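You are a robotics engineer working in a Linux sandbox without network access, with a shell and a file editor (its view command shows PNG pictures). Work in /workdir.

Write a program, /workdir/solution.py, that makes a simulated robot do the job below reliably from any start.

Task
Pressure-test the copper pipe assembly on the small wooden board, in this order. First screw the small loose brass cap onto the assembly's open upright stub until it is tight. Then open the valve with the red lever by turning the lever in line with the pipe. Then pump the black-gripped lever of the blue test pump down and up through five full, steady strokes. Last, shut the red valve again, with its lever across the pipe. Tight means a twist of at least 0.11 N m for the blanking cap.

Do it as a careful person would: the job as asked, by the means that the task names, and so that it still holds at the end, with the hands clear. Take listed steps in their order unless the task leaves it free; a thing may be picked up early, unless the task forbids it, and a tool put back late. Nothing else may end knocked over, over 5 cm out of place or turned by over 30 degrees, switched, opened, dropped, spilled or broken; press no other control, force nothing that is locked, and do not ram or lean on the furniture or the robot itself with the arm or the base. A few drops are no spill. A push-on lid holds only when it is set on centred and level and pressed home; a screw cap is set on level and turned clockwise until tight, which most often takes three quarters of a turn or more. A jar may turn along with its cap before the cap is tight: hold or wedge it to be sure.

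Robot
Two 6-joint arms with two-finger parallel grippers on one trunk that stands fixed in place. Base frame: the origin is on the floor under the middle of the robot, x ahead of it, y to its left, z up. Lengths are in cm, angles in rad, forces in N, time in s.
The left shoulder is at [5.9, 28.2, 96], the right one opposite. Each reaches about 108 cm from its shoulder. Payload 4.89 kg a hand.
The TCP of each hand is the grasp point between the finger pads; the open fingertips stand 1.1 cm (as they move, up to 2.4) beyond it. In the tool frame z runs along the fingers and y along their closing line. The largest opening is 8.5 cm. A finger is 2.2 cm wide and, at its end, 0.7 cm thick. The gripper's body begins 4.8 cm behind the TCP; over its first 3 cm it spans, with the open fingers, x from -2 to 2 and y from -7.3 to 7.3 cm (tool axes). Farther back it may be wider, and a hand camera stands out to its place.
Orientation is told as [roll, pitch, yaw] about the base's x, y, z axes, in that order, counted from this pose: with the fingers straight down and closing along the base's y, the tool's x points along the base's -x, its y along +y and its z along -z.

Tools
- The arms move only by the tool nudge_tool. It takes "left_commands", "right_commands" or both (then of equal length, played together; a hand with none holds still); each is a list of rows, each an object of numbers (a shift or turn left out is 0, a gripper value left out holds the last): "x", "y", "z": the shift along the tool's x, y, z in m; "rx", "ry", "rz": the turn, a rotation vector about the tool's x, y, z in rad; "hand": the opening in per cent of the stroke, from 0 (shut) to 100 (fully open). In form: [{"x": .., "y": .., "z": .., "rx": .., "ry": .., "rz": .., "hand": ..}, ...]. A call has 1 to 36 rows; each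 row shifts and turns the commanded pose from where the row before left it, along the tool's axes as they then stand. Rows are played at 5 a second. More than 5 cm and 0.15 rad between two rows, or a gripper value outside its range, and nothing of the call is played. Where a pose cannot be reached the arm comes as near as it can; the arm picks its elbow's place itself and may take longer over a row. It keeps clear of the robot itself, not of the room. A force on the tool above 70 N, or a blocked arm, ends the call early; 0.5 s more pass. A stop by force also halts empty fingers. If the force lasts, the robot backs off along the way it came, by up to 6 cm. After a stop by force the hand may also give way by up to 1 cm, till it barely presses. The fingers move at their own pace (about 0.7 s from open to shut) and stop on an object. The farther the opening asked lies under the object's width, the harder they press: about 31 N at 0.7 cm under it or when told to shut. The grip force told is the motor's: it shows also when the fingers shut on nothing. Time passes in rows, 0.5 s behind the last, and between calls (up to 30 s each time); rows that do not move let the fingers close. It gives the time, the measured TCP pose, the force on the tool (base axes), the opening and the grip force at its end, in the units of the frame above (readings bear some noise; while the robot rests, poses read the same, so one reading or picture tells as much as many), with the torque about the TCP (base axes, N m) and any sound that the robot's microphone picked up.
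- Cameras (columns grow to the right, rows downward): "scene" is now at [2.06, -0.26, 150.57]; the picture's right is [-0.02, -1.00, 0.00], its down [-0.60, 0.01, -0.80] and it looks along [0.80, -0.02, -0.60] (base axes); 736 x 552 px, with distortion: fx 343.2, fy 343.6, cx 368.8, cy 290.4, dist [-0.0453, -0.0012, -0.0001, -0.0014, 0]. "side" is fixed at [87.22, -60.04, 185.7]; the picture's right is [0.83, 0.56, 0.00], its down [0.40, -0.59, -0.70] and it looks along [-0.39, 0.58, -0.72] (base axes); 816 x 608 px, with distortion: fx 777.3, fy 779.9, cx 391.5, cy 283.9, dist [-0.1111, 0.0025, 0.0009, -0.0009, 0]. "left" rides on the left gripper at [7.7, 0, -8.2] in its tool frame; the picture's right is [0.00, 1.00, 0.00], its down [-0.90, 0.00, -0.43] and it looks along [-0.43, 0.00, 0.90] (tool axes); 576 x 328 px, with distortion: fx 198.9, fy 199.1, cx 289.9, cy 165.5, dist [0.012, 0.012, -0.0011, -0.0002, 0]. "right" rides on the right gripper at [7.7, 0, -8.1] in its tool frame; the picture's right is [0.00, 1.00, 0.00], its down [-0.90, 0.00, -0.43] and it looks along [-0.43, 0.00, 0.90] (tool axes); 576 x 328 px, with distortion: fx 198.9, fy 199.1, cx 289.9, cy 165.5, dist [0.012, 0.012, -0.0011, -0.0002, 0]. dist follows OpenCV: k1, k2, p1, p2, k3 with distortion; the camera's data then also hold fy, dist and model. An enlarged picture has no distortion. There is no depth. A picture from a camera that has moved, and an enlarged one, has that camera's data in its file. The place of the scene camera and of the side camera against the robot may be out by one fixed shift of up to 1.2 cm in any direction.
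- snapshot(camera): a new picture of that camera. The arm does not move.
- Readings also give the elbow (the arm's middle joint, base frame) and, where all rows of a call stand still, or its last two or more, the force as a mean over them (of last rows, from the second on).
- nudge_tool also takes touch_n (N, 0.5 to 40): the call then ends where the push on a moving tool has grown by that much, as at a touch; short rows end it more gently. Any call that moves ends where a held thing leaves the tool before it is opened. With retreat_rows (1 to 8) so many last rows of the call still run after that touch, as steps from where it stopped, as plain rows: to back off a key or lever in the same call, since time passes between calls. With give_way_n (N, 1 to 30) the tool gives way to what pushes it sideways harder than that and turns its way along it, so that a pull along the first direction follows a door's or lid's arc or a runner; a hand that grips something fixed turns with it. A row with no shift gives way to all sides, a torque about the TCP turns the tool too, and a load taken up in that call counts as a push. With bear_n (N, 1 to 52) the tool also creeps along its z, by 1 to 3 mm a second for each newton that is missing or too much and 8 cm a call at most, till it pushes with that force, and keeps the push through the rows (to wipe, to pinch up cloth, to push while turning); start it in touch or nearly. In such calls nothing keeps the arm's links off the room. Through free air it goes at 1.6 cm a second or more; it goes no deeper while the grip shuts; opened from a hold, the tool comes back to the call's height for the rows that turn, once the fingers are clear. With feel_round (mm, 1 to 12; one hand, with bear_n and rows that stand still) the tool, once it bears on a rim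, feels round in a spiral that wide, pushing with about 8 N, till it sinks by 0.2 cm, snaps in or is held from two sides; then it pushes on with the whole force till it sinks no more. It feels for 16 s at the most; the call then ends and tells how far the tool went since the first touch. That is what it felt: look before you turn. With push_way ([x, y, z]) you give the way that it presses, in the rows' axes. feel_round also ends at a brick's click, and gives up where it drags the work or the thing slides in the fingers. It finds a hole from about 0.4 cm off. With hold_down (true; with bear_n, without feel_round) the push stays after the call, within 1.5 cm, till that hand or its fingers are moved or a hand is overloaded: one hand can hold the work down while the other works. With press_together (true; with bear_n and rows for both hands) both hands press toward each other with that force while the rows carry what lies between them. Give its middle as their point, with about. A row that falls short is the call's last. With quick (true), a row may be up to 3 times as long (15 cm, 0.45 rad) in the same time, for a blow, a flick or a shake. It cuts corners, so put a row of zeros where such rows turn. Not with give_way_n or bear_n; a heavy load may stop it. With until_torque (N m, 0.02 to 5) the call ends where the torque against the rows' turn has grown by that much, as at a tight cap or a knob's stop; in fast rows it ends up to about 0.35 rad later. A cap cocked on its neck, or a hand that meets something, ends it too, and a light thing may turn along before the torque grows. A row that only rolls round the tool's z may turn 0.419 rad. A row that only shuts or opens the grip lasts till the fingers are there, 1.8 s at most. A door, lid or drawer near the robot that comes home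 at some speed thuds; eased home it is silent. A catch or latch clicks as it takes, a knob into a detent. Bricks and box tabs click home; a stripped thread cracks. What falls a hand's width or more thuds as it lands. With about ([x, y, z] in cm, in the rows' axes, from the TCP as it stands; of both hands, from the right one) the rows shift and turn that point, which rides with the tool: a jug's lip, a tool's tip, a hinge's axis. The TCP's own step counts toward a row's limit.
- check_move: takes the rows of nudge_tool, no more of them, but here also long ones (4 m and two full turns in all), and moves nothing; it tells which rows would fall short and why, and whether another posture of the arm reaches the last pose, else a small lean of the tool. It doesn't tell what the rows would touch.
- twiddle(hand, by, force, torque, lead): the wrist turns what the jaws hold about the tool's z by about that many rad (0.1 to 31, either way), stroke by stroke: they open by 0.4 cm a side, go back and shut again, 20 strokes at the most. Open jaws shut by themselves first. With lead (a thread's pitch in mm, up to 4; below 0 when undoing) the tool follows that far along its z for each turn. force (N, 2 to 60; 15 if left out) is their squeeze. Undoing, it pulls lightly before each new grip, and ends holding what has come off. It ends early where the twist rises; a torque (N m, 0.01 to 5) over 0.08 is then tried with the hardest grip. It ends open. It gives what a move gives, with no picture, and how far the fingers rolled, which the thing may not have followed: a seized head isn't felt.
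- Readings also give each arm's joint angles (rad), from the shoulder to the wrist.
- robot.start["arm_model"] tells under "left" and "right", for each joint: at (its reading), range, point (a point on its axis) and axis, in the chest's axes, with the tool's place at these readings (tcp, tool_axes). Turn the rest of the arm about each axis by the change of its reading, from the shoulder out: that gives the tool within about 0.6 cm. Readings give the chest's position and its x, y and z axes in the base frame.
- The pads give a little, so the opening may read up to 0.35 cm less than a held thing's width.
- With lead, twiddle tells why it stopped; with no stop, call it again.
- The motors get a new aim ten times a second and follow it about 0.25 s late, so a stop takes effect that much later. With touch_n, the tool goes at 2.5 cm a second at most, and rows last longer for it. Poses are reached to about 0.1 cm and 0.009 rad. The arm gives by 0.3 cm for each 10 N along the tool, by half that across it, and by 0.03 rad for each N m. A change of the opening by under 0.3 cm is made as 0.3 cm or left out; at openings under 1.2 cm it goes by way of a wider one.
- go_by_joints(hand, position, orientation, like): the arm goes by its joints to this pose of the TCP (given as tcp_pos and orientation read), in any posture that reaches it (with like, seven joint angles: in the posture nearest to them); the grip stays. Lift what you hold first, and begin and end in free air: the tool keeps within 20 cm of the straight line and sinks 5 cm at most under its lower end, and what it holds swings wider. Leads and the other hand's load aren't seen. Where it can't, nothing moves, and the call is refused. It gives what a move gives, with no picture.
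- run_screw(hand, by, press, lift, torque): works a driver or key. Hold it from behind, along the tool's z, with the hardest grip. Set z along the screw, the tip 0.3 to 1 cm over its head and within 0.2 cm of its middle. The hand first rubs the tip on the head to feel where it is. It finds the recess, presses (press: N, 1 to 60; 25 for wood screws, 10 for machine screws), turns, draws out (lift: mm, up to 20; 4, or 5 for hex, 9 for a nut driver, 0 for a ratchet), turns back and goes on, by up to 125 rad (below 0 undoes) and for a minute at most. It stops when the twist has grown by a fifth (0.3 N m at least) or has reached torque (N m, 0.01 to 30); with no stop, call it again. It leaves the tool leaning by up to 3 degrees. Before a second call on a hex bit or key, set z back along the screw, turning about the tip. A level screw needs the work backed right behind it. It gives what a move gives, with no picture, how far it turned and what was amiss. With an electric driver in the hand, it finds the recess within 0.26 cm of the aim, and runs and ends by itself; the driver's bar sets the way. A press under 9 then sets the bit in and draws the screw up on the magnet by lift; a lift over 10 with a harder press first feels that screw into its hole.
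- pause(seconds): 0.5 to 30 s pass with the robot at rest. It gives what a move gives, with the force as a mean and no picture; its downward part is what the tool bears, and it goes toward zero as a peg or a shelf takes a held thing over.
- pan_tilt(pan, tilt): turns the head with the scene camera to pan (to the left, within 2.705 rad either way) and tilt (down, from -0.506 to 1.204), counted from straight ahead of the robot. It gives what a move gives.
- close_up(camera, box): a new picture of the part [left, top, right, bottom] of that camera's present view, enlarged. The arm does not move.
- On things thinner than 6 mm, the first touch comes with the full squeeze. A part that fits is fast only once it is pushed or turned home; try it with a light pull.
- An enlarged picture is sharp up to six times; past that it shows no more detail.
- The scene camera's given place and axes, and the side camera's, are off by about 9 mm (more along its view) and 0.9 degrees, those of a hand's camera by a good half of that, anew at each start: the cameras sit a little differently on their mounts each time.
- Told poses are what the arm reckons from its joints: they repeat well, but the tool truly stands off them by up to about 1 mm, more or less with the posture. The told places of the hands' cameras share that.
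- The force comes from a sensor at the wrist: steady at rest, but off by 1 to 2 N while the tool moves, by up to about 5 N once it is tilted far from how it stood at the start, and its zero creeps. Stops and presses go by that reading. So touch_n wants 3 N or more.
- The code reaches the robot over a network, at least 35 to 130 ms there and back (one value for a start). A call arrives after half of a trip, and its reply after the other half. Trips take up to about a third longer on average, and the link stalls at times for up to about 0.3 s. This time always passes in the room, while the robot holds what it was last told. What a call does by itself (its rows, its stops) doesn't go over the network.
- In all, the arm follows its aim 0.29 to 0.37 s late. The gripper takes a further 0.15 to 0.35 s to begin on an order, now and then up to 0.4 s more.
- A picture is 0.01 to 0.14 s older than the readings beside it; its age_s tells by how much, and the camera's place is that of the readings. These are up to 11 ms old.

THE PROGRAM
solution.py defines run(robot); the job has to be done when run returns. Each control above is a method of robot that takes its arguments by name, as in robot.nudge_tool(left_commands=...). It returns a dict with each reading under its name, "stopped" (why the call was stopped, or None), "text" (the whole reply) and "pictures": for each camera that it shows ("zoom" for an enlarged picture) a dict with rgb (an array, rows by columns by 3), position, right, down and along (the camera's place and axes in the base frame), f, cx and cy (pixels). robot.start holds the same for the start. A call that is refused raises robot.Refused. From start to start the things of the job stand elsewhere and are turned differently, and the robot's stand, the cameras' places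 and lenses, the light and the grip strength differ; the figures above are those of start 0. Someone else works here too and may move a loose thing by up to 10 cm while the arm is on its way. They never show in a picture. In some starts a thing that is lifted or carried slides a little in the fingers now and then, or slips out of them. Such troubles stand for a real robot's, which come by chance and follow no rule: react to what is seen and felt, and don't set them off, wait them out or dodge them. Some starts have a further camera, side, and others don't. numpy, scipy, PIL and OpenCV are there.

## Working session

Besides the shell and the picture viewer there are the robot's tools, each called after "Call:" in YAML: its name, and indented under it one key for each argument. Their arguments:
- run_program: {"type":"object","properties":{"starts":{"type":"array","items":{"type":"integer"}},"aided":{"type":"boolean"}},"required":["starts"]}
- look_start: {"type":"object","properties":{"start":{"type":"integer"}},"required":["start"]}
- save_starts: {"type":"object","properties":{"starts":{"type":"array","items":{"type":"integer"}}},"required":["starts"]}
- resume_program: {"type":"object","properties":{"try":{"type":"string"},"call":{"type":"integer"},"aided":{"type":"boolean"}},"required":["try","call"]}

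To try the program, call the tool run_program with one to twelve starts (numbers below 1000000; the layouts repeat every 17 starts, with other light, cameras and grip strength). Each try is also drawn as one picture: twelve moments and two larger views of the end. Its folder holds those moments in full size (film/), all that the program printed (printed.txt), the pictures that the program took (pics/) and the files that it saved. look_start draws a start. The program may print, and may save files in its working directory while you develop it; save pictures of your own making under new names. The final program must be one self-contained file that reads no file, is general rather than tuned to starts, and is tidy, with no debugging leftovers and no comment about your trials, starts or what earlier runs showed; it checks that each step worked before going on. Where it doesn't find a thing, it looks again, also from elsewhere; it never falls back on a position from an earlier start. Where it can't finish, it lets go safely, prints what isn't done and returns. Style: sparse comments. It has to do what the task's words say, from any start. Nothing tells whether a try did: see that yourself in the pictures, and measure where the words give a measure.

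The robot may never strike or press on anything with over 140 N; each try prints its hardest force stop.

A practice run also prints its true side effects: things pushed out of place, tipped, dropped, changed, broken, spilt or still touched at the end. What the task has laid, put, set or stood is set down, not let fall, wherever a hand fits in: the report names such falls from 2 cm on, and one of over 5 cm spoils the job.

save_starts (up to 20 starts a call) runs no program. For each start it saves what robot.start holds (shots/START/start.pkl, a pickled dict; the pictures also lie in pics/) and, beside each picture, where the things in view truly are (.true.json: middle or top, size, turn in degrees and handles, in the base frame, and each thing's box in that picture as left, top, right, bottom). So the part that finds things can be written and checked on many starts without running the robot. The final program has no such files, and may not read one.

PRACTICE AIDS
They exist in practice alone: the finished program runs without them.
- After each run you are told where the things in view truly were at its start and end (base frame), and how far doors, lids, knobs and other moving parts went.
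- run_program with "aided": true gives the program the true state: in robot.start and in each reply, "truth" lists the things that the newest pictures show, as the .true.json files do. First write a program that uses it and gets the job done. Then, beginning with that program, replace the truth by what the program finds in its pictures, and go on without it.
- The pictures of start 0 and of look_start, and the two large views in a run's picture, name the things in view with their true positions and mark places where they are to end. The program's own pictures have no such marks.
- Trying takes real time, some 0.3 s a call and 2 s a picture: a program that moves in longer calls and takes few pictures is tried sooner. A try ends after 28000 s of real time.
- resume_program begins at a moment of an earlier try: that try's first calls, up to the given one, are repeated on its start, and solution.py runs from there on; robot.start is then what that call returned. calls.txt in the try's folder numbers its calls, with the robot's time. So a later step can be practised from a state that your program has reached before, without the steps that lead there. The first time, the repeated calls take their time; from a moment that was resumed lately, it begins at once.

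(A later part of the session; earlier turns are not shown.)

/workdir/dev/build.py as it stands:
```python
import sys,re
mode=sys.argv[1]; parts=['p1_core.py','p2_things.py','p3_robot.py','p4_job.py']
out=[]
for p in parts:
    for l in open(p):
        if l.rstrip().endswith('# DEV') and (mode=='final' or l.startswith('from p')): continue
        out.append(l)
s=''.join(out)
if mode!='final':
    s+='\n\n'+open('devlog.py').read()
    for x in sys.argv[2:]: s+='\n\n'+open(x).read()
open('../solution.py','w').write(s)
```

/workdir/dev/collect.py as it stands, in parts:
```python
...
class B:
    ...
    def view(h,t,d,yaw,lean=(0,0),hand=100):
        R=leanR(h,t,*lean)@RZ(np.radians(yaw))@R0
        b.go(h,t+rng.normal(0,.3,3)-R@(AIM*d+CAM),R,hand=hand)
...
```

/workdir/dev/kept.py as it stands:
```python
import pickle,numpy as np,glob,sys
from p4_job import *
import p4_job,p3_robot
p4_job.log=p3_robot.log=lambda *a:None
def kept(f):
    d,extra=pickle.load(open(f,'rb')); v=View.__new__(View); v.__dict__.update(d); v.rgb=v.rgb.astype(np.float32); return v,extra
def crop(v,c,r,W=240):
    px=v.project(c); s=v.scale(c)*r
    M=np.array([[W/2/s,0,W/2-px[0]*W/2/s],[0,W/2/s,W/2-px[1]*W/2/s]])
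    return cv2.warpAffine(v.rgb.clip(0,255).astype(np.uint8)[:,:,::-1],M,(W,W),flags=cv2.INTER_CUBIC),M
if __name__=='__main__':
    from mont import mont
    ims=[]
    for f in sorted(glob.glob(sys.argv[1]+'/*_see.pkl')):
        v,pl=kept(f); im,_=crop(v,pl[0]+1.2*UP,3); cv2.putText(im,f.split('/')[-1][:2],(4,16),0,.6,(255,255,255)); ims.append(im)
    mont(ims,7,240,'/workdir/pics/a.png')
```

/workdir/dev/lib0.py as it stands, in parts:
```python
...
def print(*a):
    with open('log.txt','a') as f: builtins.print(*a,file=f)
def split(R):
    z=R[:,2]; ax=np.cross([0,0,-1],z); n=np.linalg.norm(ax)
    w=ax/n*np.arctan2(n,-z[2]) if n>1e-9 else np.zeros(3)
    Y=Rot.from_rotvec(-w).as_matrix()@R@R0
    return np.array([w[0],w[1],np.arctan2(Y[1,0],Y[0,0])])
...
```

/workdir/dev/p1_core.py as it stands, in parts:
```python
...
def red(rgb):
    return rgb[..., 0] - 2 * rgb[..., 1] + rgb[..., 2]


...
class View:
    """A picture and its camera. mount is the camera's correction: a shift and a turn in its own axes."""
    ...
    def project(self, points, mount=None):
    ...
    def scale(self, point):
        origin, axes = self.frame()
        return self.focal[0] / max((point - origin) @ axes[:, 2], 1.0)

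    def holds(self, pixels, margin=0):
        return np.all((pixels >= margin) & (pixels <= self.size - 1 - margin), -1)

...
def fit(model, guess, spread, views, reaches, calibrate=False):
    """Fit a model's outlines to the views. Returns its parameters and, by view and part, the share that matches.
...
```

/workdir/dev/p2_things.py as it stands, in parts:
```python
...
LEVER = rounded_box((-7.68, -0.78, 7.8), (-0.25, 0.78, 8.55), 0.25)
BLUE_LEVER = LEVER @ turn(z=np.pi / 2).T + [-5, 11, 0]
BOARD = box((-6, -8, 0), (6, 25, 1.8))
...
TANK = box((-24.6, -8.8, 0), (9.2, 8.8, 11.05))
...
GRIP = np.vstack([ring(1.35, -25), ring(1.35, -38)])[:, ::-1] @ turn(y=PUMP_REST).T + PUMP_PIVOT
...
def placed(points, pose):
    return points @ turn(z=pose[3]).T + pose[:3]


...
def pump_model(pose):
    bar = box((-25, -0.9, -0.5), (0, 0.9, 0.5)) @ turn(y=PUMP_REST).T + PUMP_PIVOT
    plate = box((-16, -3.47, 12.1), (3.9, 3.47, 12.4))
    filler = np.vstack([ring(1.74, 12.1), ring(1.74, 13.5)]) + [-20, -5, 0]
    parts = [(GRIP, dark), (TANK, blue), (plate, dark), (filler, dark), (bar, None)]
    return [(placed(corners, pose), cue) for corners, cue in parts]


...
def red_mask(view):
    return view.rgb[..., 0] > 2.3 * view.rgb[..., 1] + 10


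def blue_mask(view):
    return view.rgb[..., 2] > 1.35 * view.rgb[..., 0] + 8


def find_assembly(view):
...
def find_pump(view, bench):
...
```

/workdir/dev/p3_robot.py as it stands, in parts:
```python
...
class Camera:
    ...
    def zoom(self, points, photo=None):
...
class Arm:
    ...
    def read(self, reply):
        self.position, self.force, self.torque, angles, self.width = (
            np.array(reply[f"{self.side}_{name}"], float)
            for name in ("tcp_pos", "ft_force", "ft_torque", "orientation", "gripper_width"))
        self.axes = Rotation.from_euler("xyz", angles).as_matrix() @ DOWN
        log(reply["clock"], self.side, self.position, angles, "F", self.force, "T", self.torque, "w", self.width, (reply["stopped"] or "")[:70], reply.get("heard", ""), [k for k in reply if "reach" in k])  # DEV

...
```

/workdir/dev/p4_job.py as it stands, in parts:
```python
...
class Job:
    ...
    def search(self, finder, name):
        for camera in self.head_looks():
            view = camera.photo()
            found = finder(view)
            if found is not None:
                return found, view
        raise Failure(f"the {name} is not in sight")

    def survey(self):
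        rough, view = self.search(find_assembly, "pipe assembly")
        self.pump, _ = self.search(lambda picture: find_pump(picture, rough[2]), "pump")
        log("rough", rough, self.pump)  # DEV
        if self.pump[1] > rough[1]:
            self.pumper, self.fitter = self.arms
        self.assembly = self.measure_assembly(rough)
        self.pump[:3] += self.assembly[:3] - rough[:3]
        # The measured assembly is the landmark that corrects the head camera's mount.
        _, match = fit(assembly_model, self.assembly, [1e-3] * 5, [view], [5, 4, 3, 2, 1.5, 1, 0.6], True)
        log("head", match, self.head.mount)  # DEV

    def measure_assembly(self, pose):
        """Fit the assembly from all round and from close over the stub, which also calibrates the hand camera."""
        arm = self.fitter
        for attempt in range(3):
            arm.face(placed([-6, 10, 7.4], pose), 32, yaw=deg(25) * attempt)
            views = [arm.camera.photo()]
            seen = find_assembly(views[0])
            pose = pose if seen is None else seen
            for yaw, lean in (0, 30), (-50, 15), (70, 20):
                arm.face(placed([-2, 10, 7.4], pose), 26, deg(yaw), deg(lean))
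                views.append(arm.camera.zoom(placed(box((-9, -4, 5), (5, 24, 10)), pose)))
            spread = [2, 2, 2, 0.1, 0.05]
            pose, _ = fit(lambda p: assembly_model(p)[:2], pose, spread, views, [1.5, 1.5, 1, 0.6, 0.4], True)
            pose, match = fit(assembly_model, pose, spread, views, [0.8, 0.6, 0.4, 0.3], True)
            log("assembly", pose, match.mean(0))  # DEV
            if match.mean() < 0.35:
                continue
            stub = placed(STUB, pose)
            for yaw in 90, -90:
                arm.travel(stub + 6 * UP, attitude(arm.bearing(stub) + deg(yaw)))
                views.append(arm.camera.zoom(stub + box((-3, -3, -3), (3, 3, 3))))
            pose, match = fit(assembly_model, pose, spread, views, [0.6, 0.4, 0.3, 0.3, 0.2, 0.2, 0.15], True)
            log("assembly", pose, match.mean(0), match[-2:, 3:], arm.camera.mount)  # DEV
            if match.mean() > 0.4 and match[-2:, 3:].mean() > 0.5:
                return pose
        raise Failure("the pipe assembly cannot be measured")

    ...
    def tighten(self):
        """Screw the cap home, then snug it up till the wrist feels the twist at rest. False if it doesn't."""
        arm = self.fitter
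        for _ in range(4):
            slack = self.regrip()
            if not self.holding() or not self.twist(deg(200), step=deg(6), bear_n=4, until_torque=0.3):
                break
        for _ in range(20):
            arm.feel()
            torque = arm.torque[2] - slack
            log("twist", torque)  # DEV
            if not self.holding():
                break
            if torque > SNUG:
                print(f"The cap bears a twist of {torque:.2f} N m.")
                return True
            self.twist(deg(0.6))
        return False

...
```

View /workdir/pics/a.png

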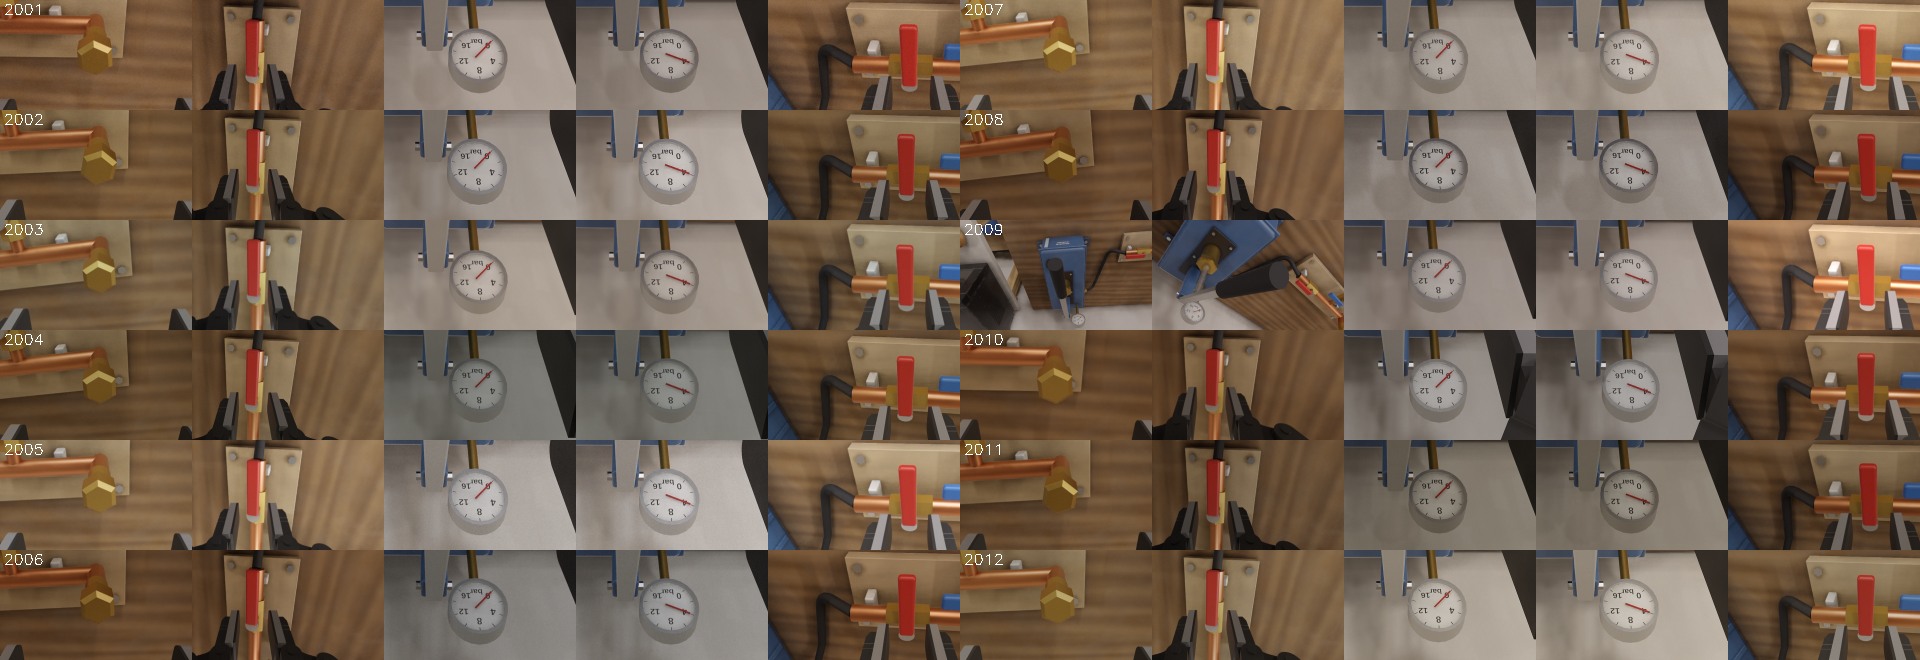

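```bash
cd /workdir/dev; cat ../runs/024_start2009/pics/002_scene.json | head -c 700; echo; cat > t13.py <<'E'
from kept import *
import json
def load(f):
    d=json.load(open(f[:-4]+'.json')); d['rgb']=cv2.imread(f)[:,:,::-1]; return View(d,np.zeros(6))
def drawparts(v,parts):
    im=v.rgb.clip(0,255).astype(np.uint8)[:,:,::-1].copy()
    for c,_ in parts: cv2.polylines(im,[cv2.convexHull((v.project(c)*16).astype(np.int32))],True,(0,255,0),1,cv2.LINE_AA,4)
    return im
if __name__=='__main__':
    P='../runs/024_start2009/pics/'
    r=find_assembly(load(P+'001_scene.png')); print(r)
    ims=[]
    for n in '002','007','009','011':
        v=load(P+n+'_scene.png'); p=find_pump(v,r[2]); print(n,p)
        im=drawparts(v,pump_model(p) if p is not None else [])
        ims.append(np.hstack([im,np.dstack([blue_mask(v)*255]*3).astype(np.uint8)])[::1,::1])
    cv2.imwrite('/workdir/pics/a.png',np.vstack([ims[0],ims[3]]))
E
python t13.py
```

```text
{"position": [2.5, -3.26, 153.5], "right": [-0.2822, -0.9594, 0.0], "down": [-0.3604, 0.106, -0.9267], "along": [0.8891, -0.2615, -0.3757], "f": 357.1, "cx": 368.8, "cy": 290.4, "fy": 357.5, "dist": [-0.0453, -0.0012, -0.0001, -0.0014, 0], "model": "radial", "age_s": 0.094}
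[ 8.19943213e+01 -1.52610700e+00  9.00684634e+01  2.35063333e-03
  8.10200565e-03]
002 None
007 None
009 None
011 [ 9.48121331e+01 -3.41882920e+01  9.16291210e+01 -4.34108319e-02]
```

View /workdir/pics/a.png

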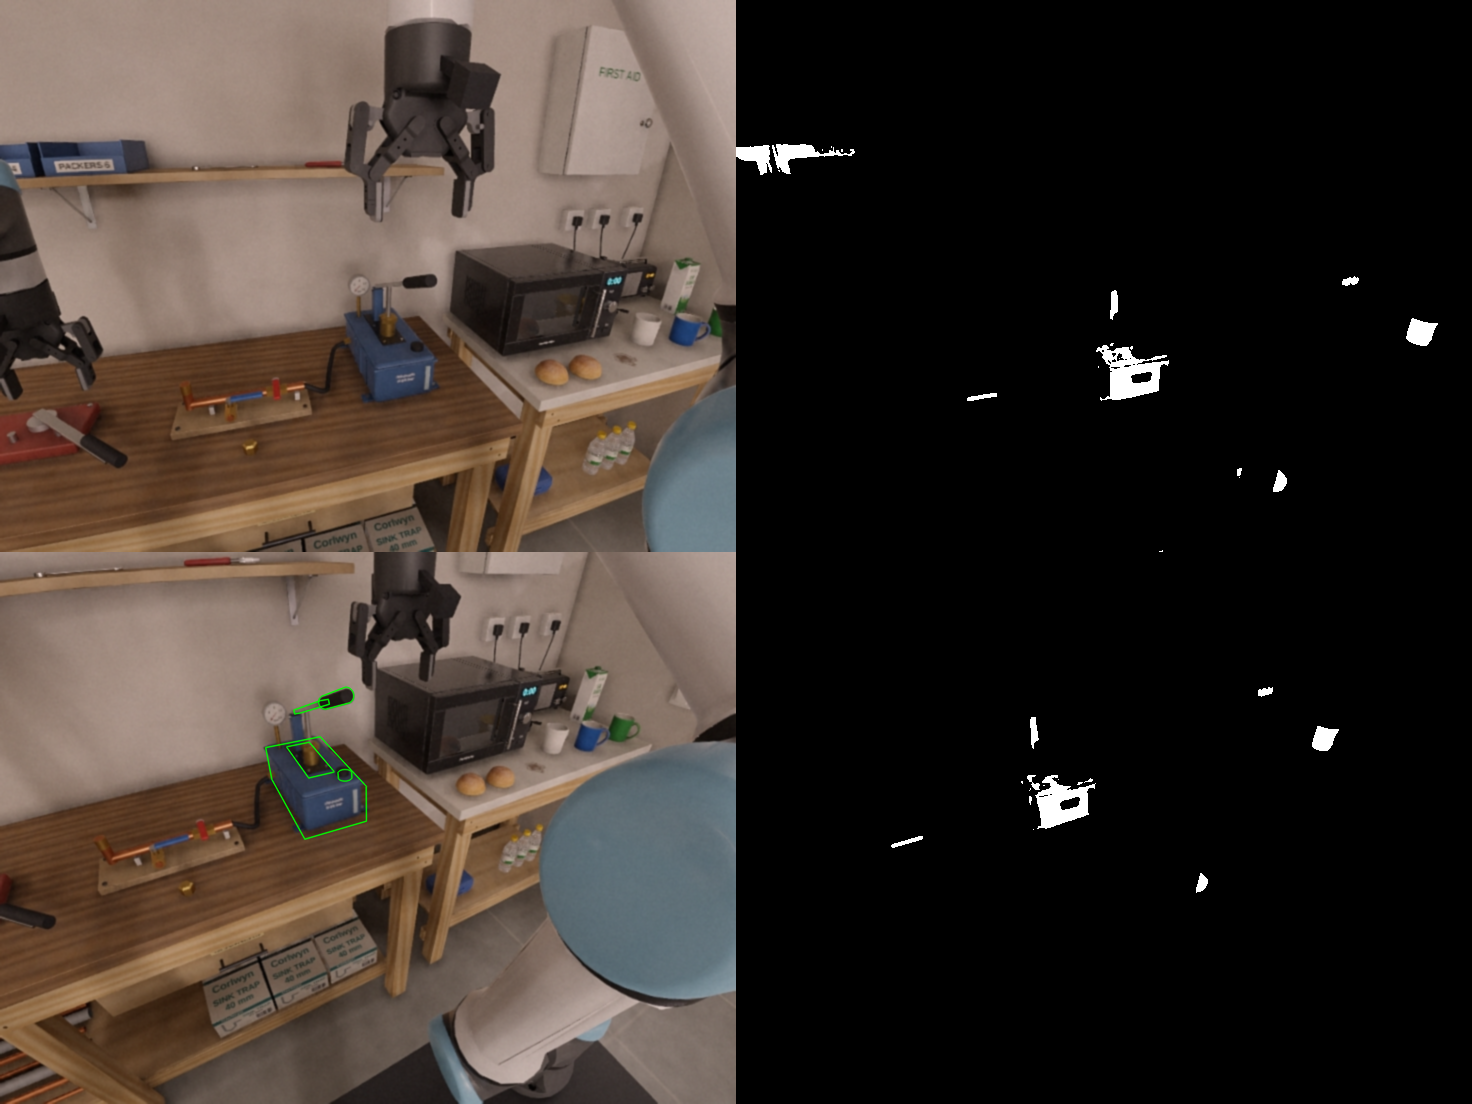

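Call:
save_starts:
  starts: [3000,3001,3002,3003,3004,3005,3006,3007,3008,3009,3010,3011,3012,3013,3014,3015,3016,3017,3018,3019]

```text
shots/3000: start.pkl, pics/000_scene.true.json, pics/000_right.true.json, pics/000_left.true.json, pics/000_side.true.json
shots/3001: start.pkl, pics/000_scene.true.json, pics/000_right.true.json, pics/000_left.true.json, pics/000_side.true.json
shots/3002: start.pkl, pics/000_scene.true.json, pics/000_right.true.json, pics/000_left.true.json, pics/000_side.true.json
shots/3003: start.pkl, pics/000_scene.true.json, pics/000_right.true.json, pics/000_left.true.json, pics/000_side.true.json
shots/3004: start.pkl, pics/000_scene.true.json, pics/000_right.true.json, pics/000_left.true.json, pics/000_side.true.json
shots/3005: start.pkl, pics/000_scene.true.json, pics/000_right.true.json, pics/000_left.true.json, pics/000_side.true.json
shots/3006: start.pkl, pics/000_scene.true.json, pics/000_right.true.json, pics/000_left.true.json, pics/000_side.true.json
shots/3007: start.pkl, pics/000_scene.true.json, pics/000_right.true.json, pics/000_left.true.json, pics/000_side.true.json
shots/3008: start.pkl, pics/000_scene.true.json, pics/000_right.true.json, pics/000_left.true.json, pics/000_side.true.json
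shots/3009: start.pkl, pics/000_scene.true.json, pics/000_right.true.json, pics/000_left.true.json, pics/000_side.true.json
shots/3010: start.pkl, pics/000_scene.true.json, pics/000_right.true.json, pics/000_left.true.json, pics/000_side.true.json
shots/3011: start.pkl, pics/000_scene.true.json, pics/000_right.true.json, pics/000_left.true.json, pics/000_side.true.json
shots/3012: start.pkl, pics/000_scene.true.json, pics/000_right.true.json, pics/000_left.true.json, pics/000_side.true.json
shots/3013: start.pkl, pics/000_scene.true.json, pics/000_right.true.json, pics/000_left.true.json, pics/000_side.true.json
shots/3014: start.pkl, pics/000_scene.true.json, pics/000_right.true.json, pics/000_left.true.json, pics/000_side.true.json
shots/3015: start.pkl, pics/000_scene.true.json, pics/000_right.true.json, pics/000_left.true.json, pics/000_side.true.json
shots/3016: start.pkl, pics/000_scene.true.json, pics/000_right.true.json, pics/000_left.true.json, pics/000_side.true.json
shots/3017: start.pkl, pics/000_scene.true.json, pics/000_right.true.json, pics/000_left.true.json, pics/000_side.true.json
shots/3018: start.pkl, pics/000_scene.true.json, pics/000_right.true.json, pics/000_left.true.json, pics/000_side.true.json
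shots/3019: start.pkl, pics/000_scene.true.json, pics/000_right.true.json, pics/000_left.true.json, pics/000_side.true.json
```

Call:
save_starts:
  starts: [3020,3021,3022,3023,3024,3025,3026,3027,3028,3029,3030,3031,3032,3033,3034,3035,3036,3037,3038,3039]

```text
shots/3020: start.pkl, pics/000_scene.true.json, pics/000_right.true.json, pics/000_left.true.json, pics/000_side.true.json
shots/3021: start.pkl, pics/000_scene.true.json, pics/000_right.true.json, pics/000_left.true.json, pics/000_side.true.json
shots/3022: start.pkl, pics/000_scene.true.json, pics/000_right.true.json, pics/000_left.true.json, pics/000_side.true.json
shots/3023: start.pkl, pics/000_scene.true.json, pics/000_right.true.json, pics/000_left.true.json, pics/000_side.true.json
shots/3024: start.pkl, pics/000_scene.true.json, pics/000_right.true.json, pics/000_left.true.json, pics/000_side.true.json
shots/3025: start.pkl, pics/000_scene.true.json, pics/000_right.true.json, pics/000_left.true.json, pics/000_side.true.json
shots/3026: start.pkl, pics/000_scene.true.json, pics/000_right.true.json, pics/000_left.true.json, pics/000_side.true.json
shots/3027: start.pkl, pics/000_scene.true.json, pics/000_right.true.json, pics/000_left.true.json, pics/000_side.true.json
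shots/3028: start.pkl, pics/000_scene.true.json, pics/000_right.true.json, pics/000_left.true.json, pics/000_side.true.json
shots/3029: start.pkl, pics/000_scene.true.json, pics/000_right.true.json, pics/000_left.true.json, pics/000_side.true.json
shots/3030: start.pkl, pics/000_scene.true.json, pics/000_right.true.json, pics/000_left.true.json, pics/000_side.true.json
shots/3031: start.pkl, pics/000_scene.true.json, pics/000_right.true.json, pics/000_left.true.json, pics/000_side.true.json
shots/3032: start.pkl, pics/000_scene.true.json, pics/000_right.true.json, pics/000_left.true.json, pics/000_side.true.json
shots/3033: start.pkl, pics/000_scene.true.json, pics/000_right.true.json, pics/000_left.true.json, pics/000_side.true.json
shots/3034: start.pkl, pics/000_scene.true.json, pics/000_right.true.json, pics/000_left.true.json, pics/000_side.true.json
shots/3035: start.pkl, pics/000_scene.true.json, pics/000_right.true.json, pics/000_left.true.json, pics/000_side.true.json
shots/3036: start.pkl, pics/000_scene.true.json, pics/000_right.true.json, pics/000_left.true.json, pics/000_side.true.json
shots/3037: start.pkl, pics/000_scene.true.json, pics/000_right.true.json, pics/000_left.true.json, pics/000_side.true.json
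shots/3038: start.pkl, pics/000_scene.true.json, pics/000_right.true.json, pics/000_left.true.json, pics/000_side.true.json
shots/3039: start.pkl, pics/000_scene.true.json, pics/000_right.true.json, pics/000_left.true.json, pics/000_side.true.json
```

Call:
save_starts:
  starts: [3040,3041,3042,3043,3044,3045,3046,3047,3048,3049,3050,3051,3052,3053,3054,3055,3056,3057,3058,3059]

```text
shots/3040: start.pkl, pics/000_scene.true.json, pics/000_right.true.json, pics/000_left.true.json, pics/000_side.true.json
shots/3041: start.pkl, pics/000_scene.true.json, pics/000_right.true.json, pics/000_left.true.json, pics/000_side.true.json
shots/3042: start.pkl, pics/000_scene.true.json, pics/000_right.true.json, pics/000_left.true.json, pics/000_side.true.json
shots/3043: start.pkl, pics/000_scene.true.json, pics/000_right.true.json, pics/000_left.true.json, pics/000_side.true.json
shots/3044: start.pkl, pics/000_scene.true.json, pics/000_right.true.json, pics/000_left.true.json, pics/000_side.true.json
shots/3045: start.pkl, pics/000_scene.true.json, pics/000_right.true.json, pics/000_left.true.json, pics/000_side.true.json
shots/3046: start.pkl, pics/000_scene.true.json, pics/000_right.true.json, pics/000_left.true.json, pics/000_side.true.json
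shots/3047: start.pkl, pics/000_scene.true.json, pics/000_right.true.json, pics/000_left.true.json, pics/000_side.true.json
shots/3048: start.pkl, pics/000_scene.true.json, pics/000_right.true.json, pics/000_left.true.json, pics/000_side.true.json
shots/3049: start.pkl, pics/000_scene.true.json, pics/000_right.true.json, pics/000_left.true.json, pics/000_side.true.json
shots/3050: start.pkl, pics/000_scene.true.json, pics/000_right.true.json, pics/000_left.true.json, pics/000_side.true.json
shots/3051: start.pkl, pics/000_scene.true.json, pics/000_right.true.json, pics/000_left.true.json, pics/000_side.true.json
shots/3052: start.pkl, pics/000_scene.true.json, pics/000_right.true.json, pics/000_left.true.json, pics/000_side.true.json
shots/3053: start.pkl, pics/000_scene.true.json, pics/000_right.true.json, pics/000_left.true.json, pics/000_side.true.json
shots/3054: start.pkl, pics/000_scene.true.json, pics/000_right.true.json, pics/000_left.true.json, pics/000_side.true.json
shots/3055: start.pkl, pics/000_scene.true.json, pics/000_right.true.json, pics/000_left.true.json, pics/000_side.true.json
shots/3056: start.pkl, pics/000_scene.true.json, pics/000_right.true.json, pics/000_left.true.json, pics/000_side.true.json
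shots/3057: start.pkl, pics/000_scene.true.json, pics/000_right.true.json, pics/000_left.true.json, pics/000_side.true.json
shots/3058: start.pkl, pics/000_scene.true.json, pics/000_right.true.json, pics/000_left.true.json, pics/000_side.true.json
shots/3059: start.pkl, pics/000_scene.true.json, pics/000_right.true.json, pics/000_left.true.json, pics/000_side.true.json
```

```bash
cd /workdir/dev; grep -h '^pump' ../runs/022_start101/log.txt; nproc; cat > t14.py <<'E'
from t13 import *
import multiprocessing as mp, os, time
def truth(start):
    t=json.load(open(f'../shots/{3009+start%17}/pics/000_scene.true.json'))
    return t
LAY={}
for k in range(3000,3060):
    for cam in ('scene','side','left','right'):
        t=json.load(open(f'../shots/{k}/pics/000_{cam}.true.json'))
        t=t if isinstance(t,list) else t.get('things',t)
        for x in t:
            if x['name']=='test line valve': LAY[k%17]=np.array(x['middle'])+[3.3,0,-8.1]
files={}
for f in glob.glob('../shots/*/pics/000_scene.png'): files[int(f.split('/')[2])]=f
for f in glob.glob('../runs/*/pics/000_scene.png'): files[int(f.split('/')[2].split('start')[1])]=f
def one(k):
    v=load(files[k]); A=np.array([*LAY[k%17],0,0]); P=np.array([*(LAY[k%17]+[13,-33,0]),0])
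    t=time.time(); r=find_assembly(v); p=find_pump(v,90 if r is None else r[2]); t=time.time()-t
    vis=v.holds(v.project(placed(BOARD,A))).all(), v.holds(v.project(placed(np.vstack([TANK,GRIP]),P))).all()
    return k,vis,None if r is None else (r-A).round(2),None if p is None else (p-P).round(2),None if p is None or r is None else np.linalg.norm((p-P-(r-A)[:4])[:3]),t
if __name__=='__main__':
    with mp.Pool(os.cpu_count()) as pool: R=pool.map(one,sorted(files))
    for k,vis,r,p,d,t in R:
        if r is None or p is None or np.linalg.norm(r[:3])>6 or d>5 or abs(p[3])>.1 or abs(r[3])>.08: print(k,vis,r,p,d)
    print(len(R),'rel err',np.percentile([x[4] for x in R if x[4] is not None],[50,90,100]).round(1),'t',np.mean([x[5] for x in R]))
E
head -c 500 ../shots/3000/pics/000_scene.true.json; echo; OMP_NUM_THREADS=1 timeout 550 python t14.py
```

```text
pump [ 92.9  -30.12  90.08   0.  ] [0.89 0.55 0.76 0.75 0.73] [-0.56  0.32  0.07 -0.    0.01  0.  ]
2
{"time_s": 0.0, "things": [{"name": "test manifold", "centre": [79.0, 6.5, 95.5], "size": [33.0, 14.0, 11.0], "yaw": -90.0, "tilt": 0, "foot_top_z": [90.0, 101.0], "box": [266, 382, 404, 438]}, {"name": "test line valve", "centre": [76.7, -2.0, 98.1], "handles": [[74.5, -2.0, 98.2]], "moves": "turns", "axis": [0.0, 0.0, 1.0], "pivot": [80.0, -2.0, 97.4], "now": 0.0, "shut_open": [0.0, 90.0], "box": [367, 393, 374, 416]}, {"name": "test pump lever", "centre": [76.3, -35.0, 121.9], "handles": [[68Traceback (most recent call last):
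  File "/workdir/dev/t14.py", line 12, in <module>
    if x['name']=='test line valve': LAY[k%17]=np.array(x['middle'])+[3.3,0,-8.1]
                                                        ~^^^^^^^^^^
KeyError: 'middle'
```

```bash
cd /workdir/dev; sed -i "s/x\['middle'\]/x['centre']/; s/\[13,-33,0\]/[18,-33,0]/" t14.py; OMP_NUM_THREADS=1 timeout 550 python t14.py
```

```text
2009 (np.True_, np.True_) [2.   0.45 0.07 0.   0.01] None None
2010 (np.True_, np.True_) [-0.8  -1.   -0.21  0.01 -0.02] None None
3008 (np.True_, np.True_) [ 1.02  0.31 -0.66 -0.    0.01] None None
3050 (np.True_, np.True_) [ 1.94 -1.5  -0.35 -0.01  0.01] None None
3056 (np.True_, np.True_) [ 2.29 -1.29  1.43  0.02 -0.02] None None
3059 (np.True_, np.True_) [ 0.18 -1.21  0.3  -0.02  0.  ] None None
108 rel err [1.2 1.8 2.3] t 0.5525121556388007
```

```bash
cd /workdir/dev; cat > t15.py <<'E'
from t14 import *
rows=[]
for k in sorted(files):
    v=load(files[k]); A=np.array([*LAY[k%17],0,0]); r=find_assembly(v); P=np.array([*(r[:3]+[18,-33,0]),0])
    rgb=v.rgb; q=(rgb[...,2]+1)/(rgb[...,0]+1)
    def inside(c,e=3):
        m=cv2.fillConvexPoly(np.zeros(q.shape,np.uint8),cv2.convexHull(v.project(c).astype(np.int32)),1); return cv2.erode(m,np.ones((e,e)))>0
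    t=inside(placed(TANK,P),7); b=inside(placed(BLUE_LEVER,r),2); rd=inside(placed(LEVER,r),2)
    wall=(rgb.max(-1)/(rgb.min(-1)+1)<1.4)&(rgb.mean(-1)>60)
    rows.append([k,np.median(q[wall]),np.percentile(q[wall],90),*np.percentile(q[t],[25,50]),blue_mask(v)[t].mean(),np.median(q[b]),blue_mask(v)[b].mean(),np.median((rgb[...,0]/(rgb[...,1]+1))[rd]),red_mask(v)[rd].mean()])
R=np.array(rows); np.set_printoptions(precision=2,suppress=True,linewidth=200)
print('k wall50 wall90 tank25 tank50 tankmask blue50 bluemask red50 redmask')
print(np.percentile(R,[0,5,50,95,100],axis=0)); print(R[np.isin(R[:,0],[2009,2010,3008,3050,3056,3059])])
E
OMP_NUM_THREADS=1 timeout 550 python t15.py
```

```text
k wall50 wall90 tank25 tank50 tankmask blue50 bluemask red50 redmask
[[   0.      0.75    0.78    1.16    1.42    0.35    1.56    0.58    2.58    0.6 ]
 [   5.35    0.8     0.84    1.23    1.49    0.46    1.67    0.69    2.86    0.69]
 [3005.5     0.87    0.91    1.37    1.64    0.69    1.93    0.78    3.14    0.77]
 [3053.65    0.95    1.01    1.51    1.8     0.75    2.16    0.88    3.48    0.88]
 [3059.      1.05    1.3     1.6     1.94    0.76    2.32    0.91    3.72    0.92]]
[[2009.      0.8     0.85    1.2     1.42    0.36    1.69    0.65    3.31    0.83]
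 [2010.      0.81    0.84    1.17    1.47    0.43    1.79    0.73    3.31    0.8 ]
 [3008.      0.81    0.84    1.24    1.48    0.44    1.66    0.62    3.21    0.82]
 [3050.      0.81    0.84    1.24    1.5     0.46    1.98    0.78    3.67    0.89]
 [3056.      0.82    0.85    1.21    1.5     0.46    1.75    0.69    3.03    0.76]
 [3059.      0.75    0.78    1.16    1.42    0.36    1.81    0.73    3.72    0.92]]
```

```bash
cd /workdir/dev; cat > t16.py <<'E'
from t14 import *
import p2_things
ratio,bias=map(float,sys.argv[1:3])
p2_things.blue_mask=lambda v: v.rgb[...,2]>ratio*v.rgb[...,0]+bias
def one(a):
    k,g=a
    v=load(files[k]); v.rgb=np.clip(v.rgb*np.array(g,np.float32),0,255); A=np.array([*LAY[k%17],0,0]); P=np.array([*(LAY[k%17]+[18,-33,0]),0])
    r=find_assembly(v)
    if r is None or np.linalg.norm((r-A)[:3])>7: return k,g,'asm',r
    p=find_pump(v,r[2])
    if p is None: return k,g,'pump',None
    p[:3]+=A[:3]-r[:3]; e0=np.linalg.norm((p-P)[:3])
    fit(assembly_model, A, [1e-3] * 5, [v], [5, 4, 3, 2, 1.5, 1, 0.6], True)
    p[2]=A[2]; p2,m=fit(pump_model,p,[2,2,.1,.05],[v],[3,2,1.5,1,.6]); e1=np.linalg.norm((p2-P)[:3])
    return k,g,('off' if e0>4 or abs(p[3])>.1 else 'ok'),(e0,e1)
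if __name__=='__main__':
  for g in (1,1,1),(1.06,1,.94),(.94,1,1.06):
    with mp.Pool(2) as pool: R=pool.map(one,[(k,g) for k in sorted(files)])
    E=np.array([x[3] for x in R if x[2]=='ok'])
    print(g,[(x[0],x[2]) for x in R if x[2]!='ok'],np.percentile(E,[50,90,100],axis=0).round(1).T.tolist())
E
export OMP_NUM_THREADS=1; timeout 280 python t16.py 1.12 4; timeout 280 python t16.py 1.2 4
```

```text
(1, 1, 1) [] [[1.2, 1.8, 2.3], [0.5, 1.0, 1.3]]
(1.06, 1, 0.94) [] [[1.1, 1.7, 2.2], [0.5, 1.0, 1.3]]
(0.94, 1, 1.06) [(3025, 'pump')] [[1.2, 1.8, 2.3], [0.6, 1.0, 1.4]]
(1, 1, 1) [] [[1.2, 1.8, 2.3], [0.5, 1.0, 1.4]]
(1.06, 1, 0.94) [(2009, 'pump'), (3059, 'pump')] [[1.1, 1.7, 2.2], [0.5, 1.0, 1.3]]
(0.94, 1, 1.06) [(3025, 'asm')] [[1.2, 1.7, 2.3], [0.6, 1.0, 1.4]]
```

```bash
cd /workdir/dev; python - <<'E'
s=open('p2_things.py').read()
a="view.rgb[..., 2] > 1.35 * view.rgb[..., 0] + 8"; assert a in s
open('p2_things.py','w').write(s.replace(a,"view.rgb[..., 2] > 1.12 * view.rgb[..., 0] + 4"))
s=open('p4_job.py').read()
a=s.index("    def survey(self):"); b=s.index("    def measure_assembly")
s=s[:a]+'''    def survey(self):
        rough, assembly_view = self.search(find_assembly, "pipe assembly")
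        pump, pump_view = self.search(lambda view: find_pump(view, rough[2]), "pump")
        log("rough", rough, pump)  # DEV
        if pump[1] > rough[1]:
            self.pumper, self.fitter = self.arms
        self.assembly = self.measure_assembly(rough)
        # The measured assembly is the landmark that corrects the head camera's mount.
        fit(assembly_model, self.assembly, [1e-3] * 5, [assembly_view], [5, 4, 3, 2, 1.5, 1, 0.6], True)
        pump[:3] = *(pump[:2] + self.assembly[:2] - rough[:2]), self.assembly[2]
        self.pump, _ = fit(pump_model, pump, [2, 2, 0.1, 0.05], [pump_view], [3, 2, 1.5, 1, 0.6])
        log("head", self.pump, self.head.mount)  # DEV

'''+s[b:]
open('p4_job.py','w').write(s)
E
cat > t17.py <<'E'
from t14 import *
rows=[]
for d in sorted(glob.glob('../runs/015_*')+glob.glob('../runs/022_*')+glob.glob('../runs/024_*')):
    k=int(d.split('start')[1]); A=np.array([*LAY[k%17],0,0]); z=sorted(glob.glob(d+'/pics/*zoom.png'))
    row=[k]
    for f in z[-2],z[-1]:
        v=load(f); m=cv2.erode((v.rgb[...,0]>1.9*v.rgb[...,1]).astype(np.uint8),np.ones((15,15)))
        n,lab,st,_=cv2.connectedComponentsWithStats(m); big=lab==1+np.argmax(st[1:,4])
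        q=(v.rgb[...,0]-10)/(v.rgb[...,1]+1e-3); row+=[np.median(q[big]),big.sum()/1000,np.percentile(q[cv2.dilate(big.astype(np.uint8),np.ones((45,45)))==0],99.5)]
    for f in z[-4],z[-3]:
        v=load(f); R=red(v.rgb); h,w=R.shape; s=v.scale(A[:3]+[20.6,-27.9,23.2]); yy,xx=np.mgrid[:h,:w]; c=v.project(A[:3]+[20.6,-27.9,23.2]); ins=np.hypot(xx-c[0],yy-c[1])<2.5*s
        row+=[np.sort(R[ins])[-150],np.median(R[ins])]
    rows.append(row)
R=np.array(rows); np.set_printoptions(precision=2,suppress=True,linewidth=200)
print(np.percentile(R,[0,5,50,95,100],axis=0))
E
python t17.py; grep -h '^assembly' ../runs/0{15,18,21,22}_*/log.txt | python -c "
import sys,re,numpy as np
a=[];b=[]
for l in sys.stdin:
    V=re.findall(r'\[([-\d. e+]+)\]',l)
    if len(V)==2: a.append(np.mean(np.array(V[1].split(),float)))
    elif len(V)>1: b.append(np.mean(np.array(V[1].split(),float)))
print(np.percentile(a,[0,5,50]),np.percentile(b,[0,5,50]),len(a),len(b))"; grep -h '^pump' ../runs/0{15,22}_*/log.txt | python -c "
import sys,re,numpy as np
a=np.array([re.findall(r'\[([-\d. e+]+)\]',l)[1].split() for l in sys.stdin],float); print(len(a),a.mean(1).min(),a[:,0].min())"
```

```text
[[   4.      2.94    3.02    1.46    3.07    4.93    1.59   51.04   -8.67   56.24   -9.05]
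 [   9.65    2.99    3.07    1.46    3.11    4.99    1.62   54.32   -6.07   57.83   -6.23]
 [ 107.5     3.33    3.51    1.56    3.61    5.5     1.72   71.09    1.09   72.18    1.12]
 [2010.45    3.64    3.75    1.66    4.05    5.83    1.85   82.84    4.62   87.91    4.73]
 [2012.      3.69    3.81    1.68    4.23    5.96    1.86   86.39    7.27   92.39    7.59]]
[0.894  0.9004 0.926 ] [0.73   0.7322 0.753 ] 32 32
20 0.672 0.78
```

```bash
cd /workdir/dev; python - <<'E'
s=open('p4_job.py').read()
a="""        for _ in range(20):
            middle, axes = cap"""; assert a in s
open('p4_job.py','w').write(s.replace(a,a.replace("20","30")))
E
python build.py final; cd ..; awk 'length>120' solution.py; grep -n -E '\bkeep\(|^\s*log\(|DEV|open\(' solution.py; python -c "import solution; print('ok')"; md5sum solution.py
```

```text
ok
bc9e7d5abac8cb4d2f68073f6bc9ac70  solution.py
```

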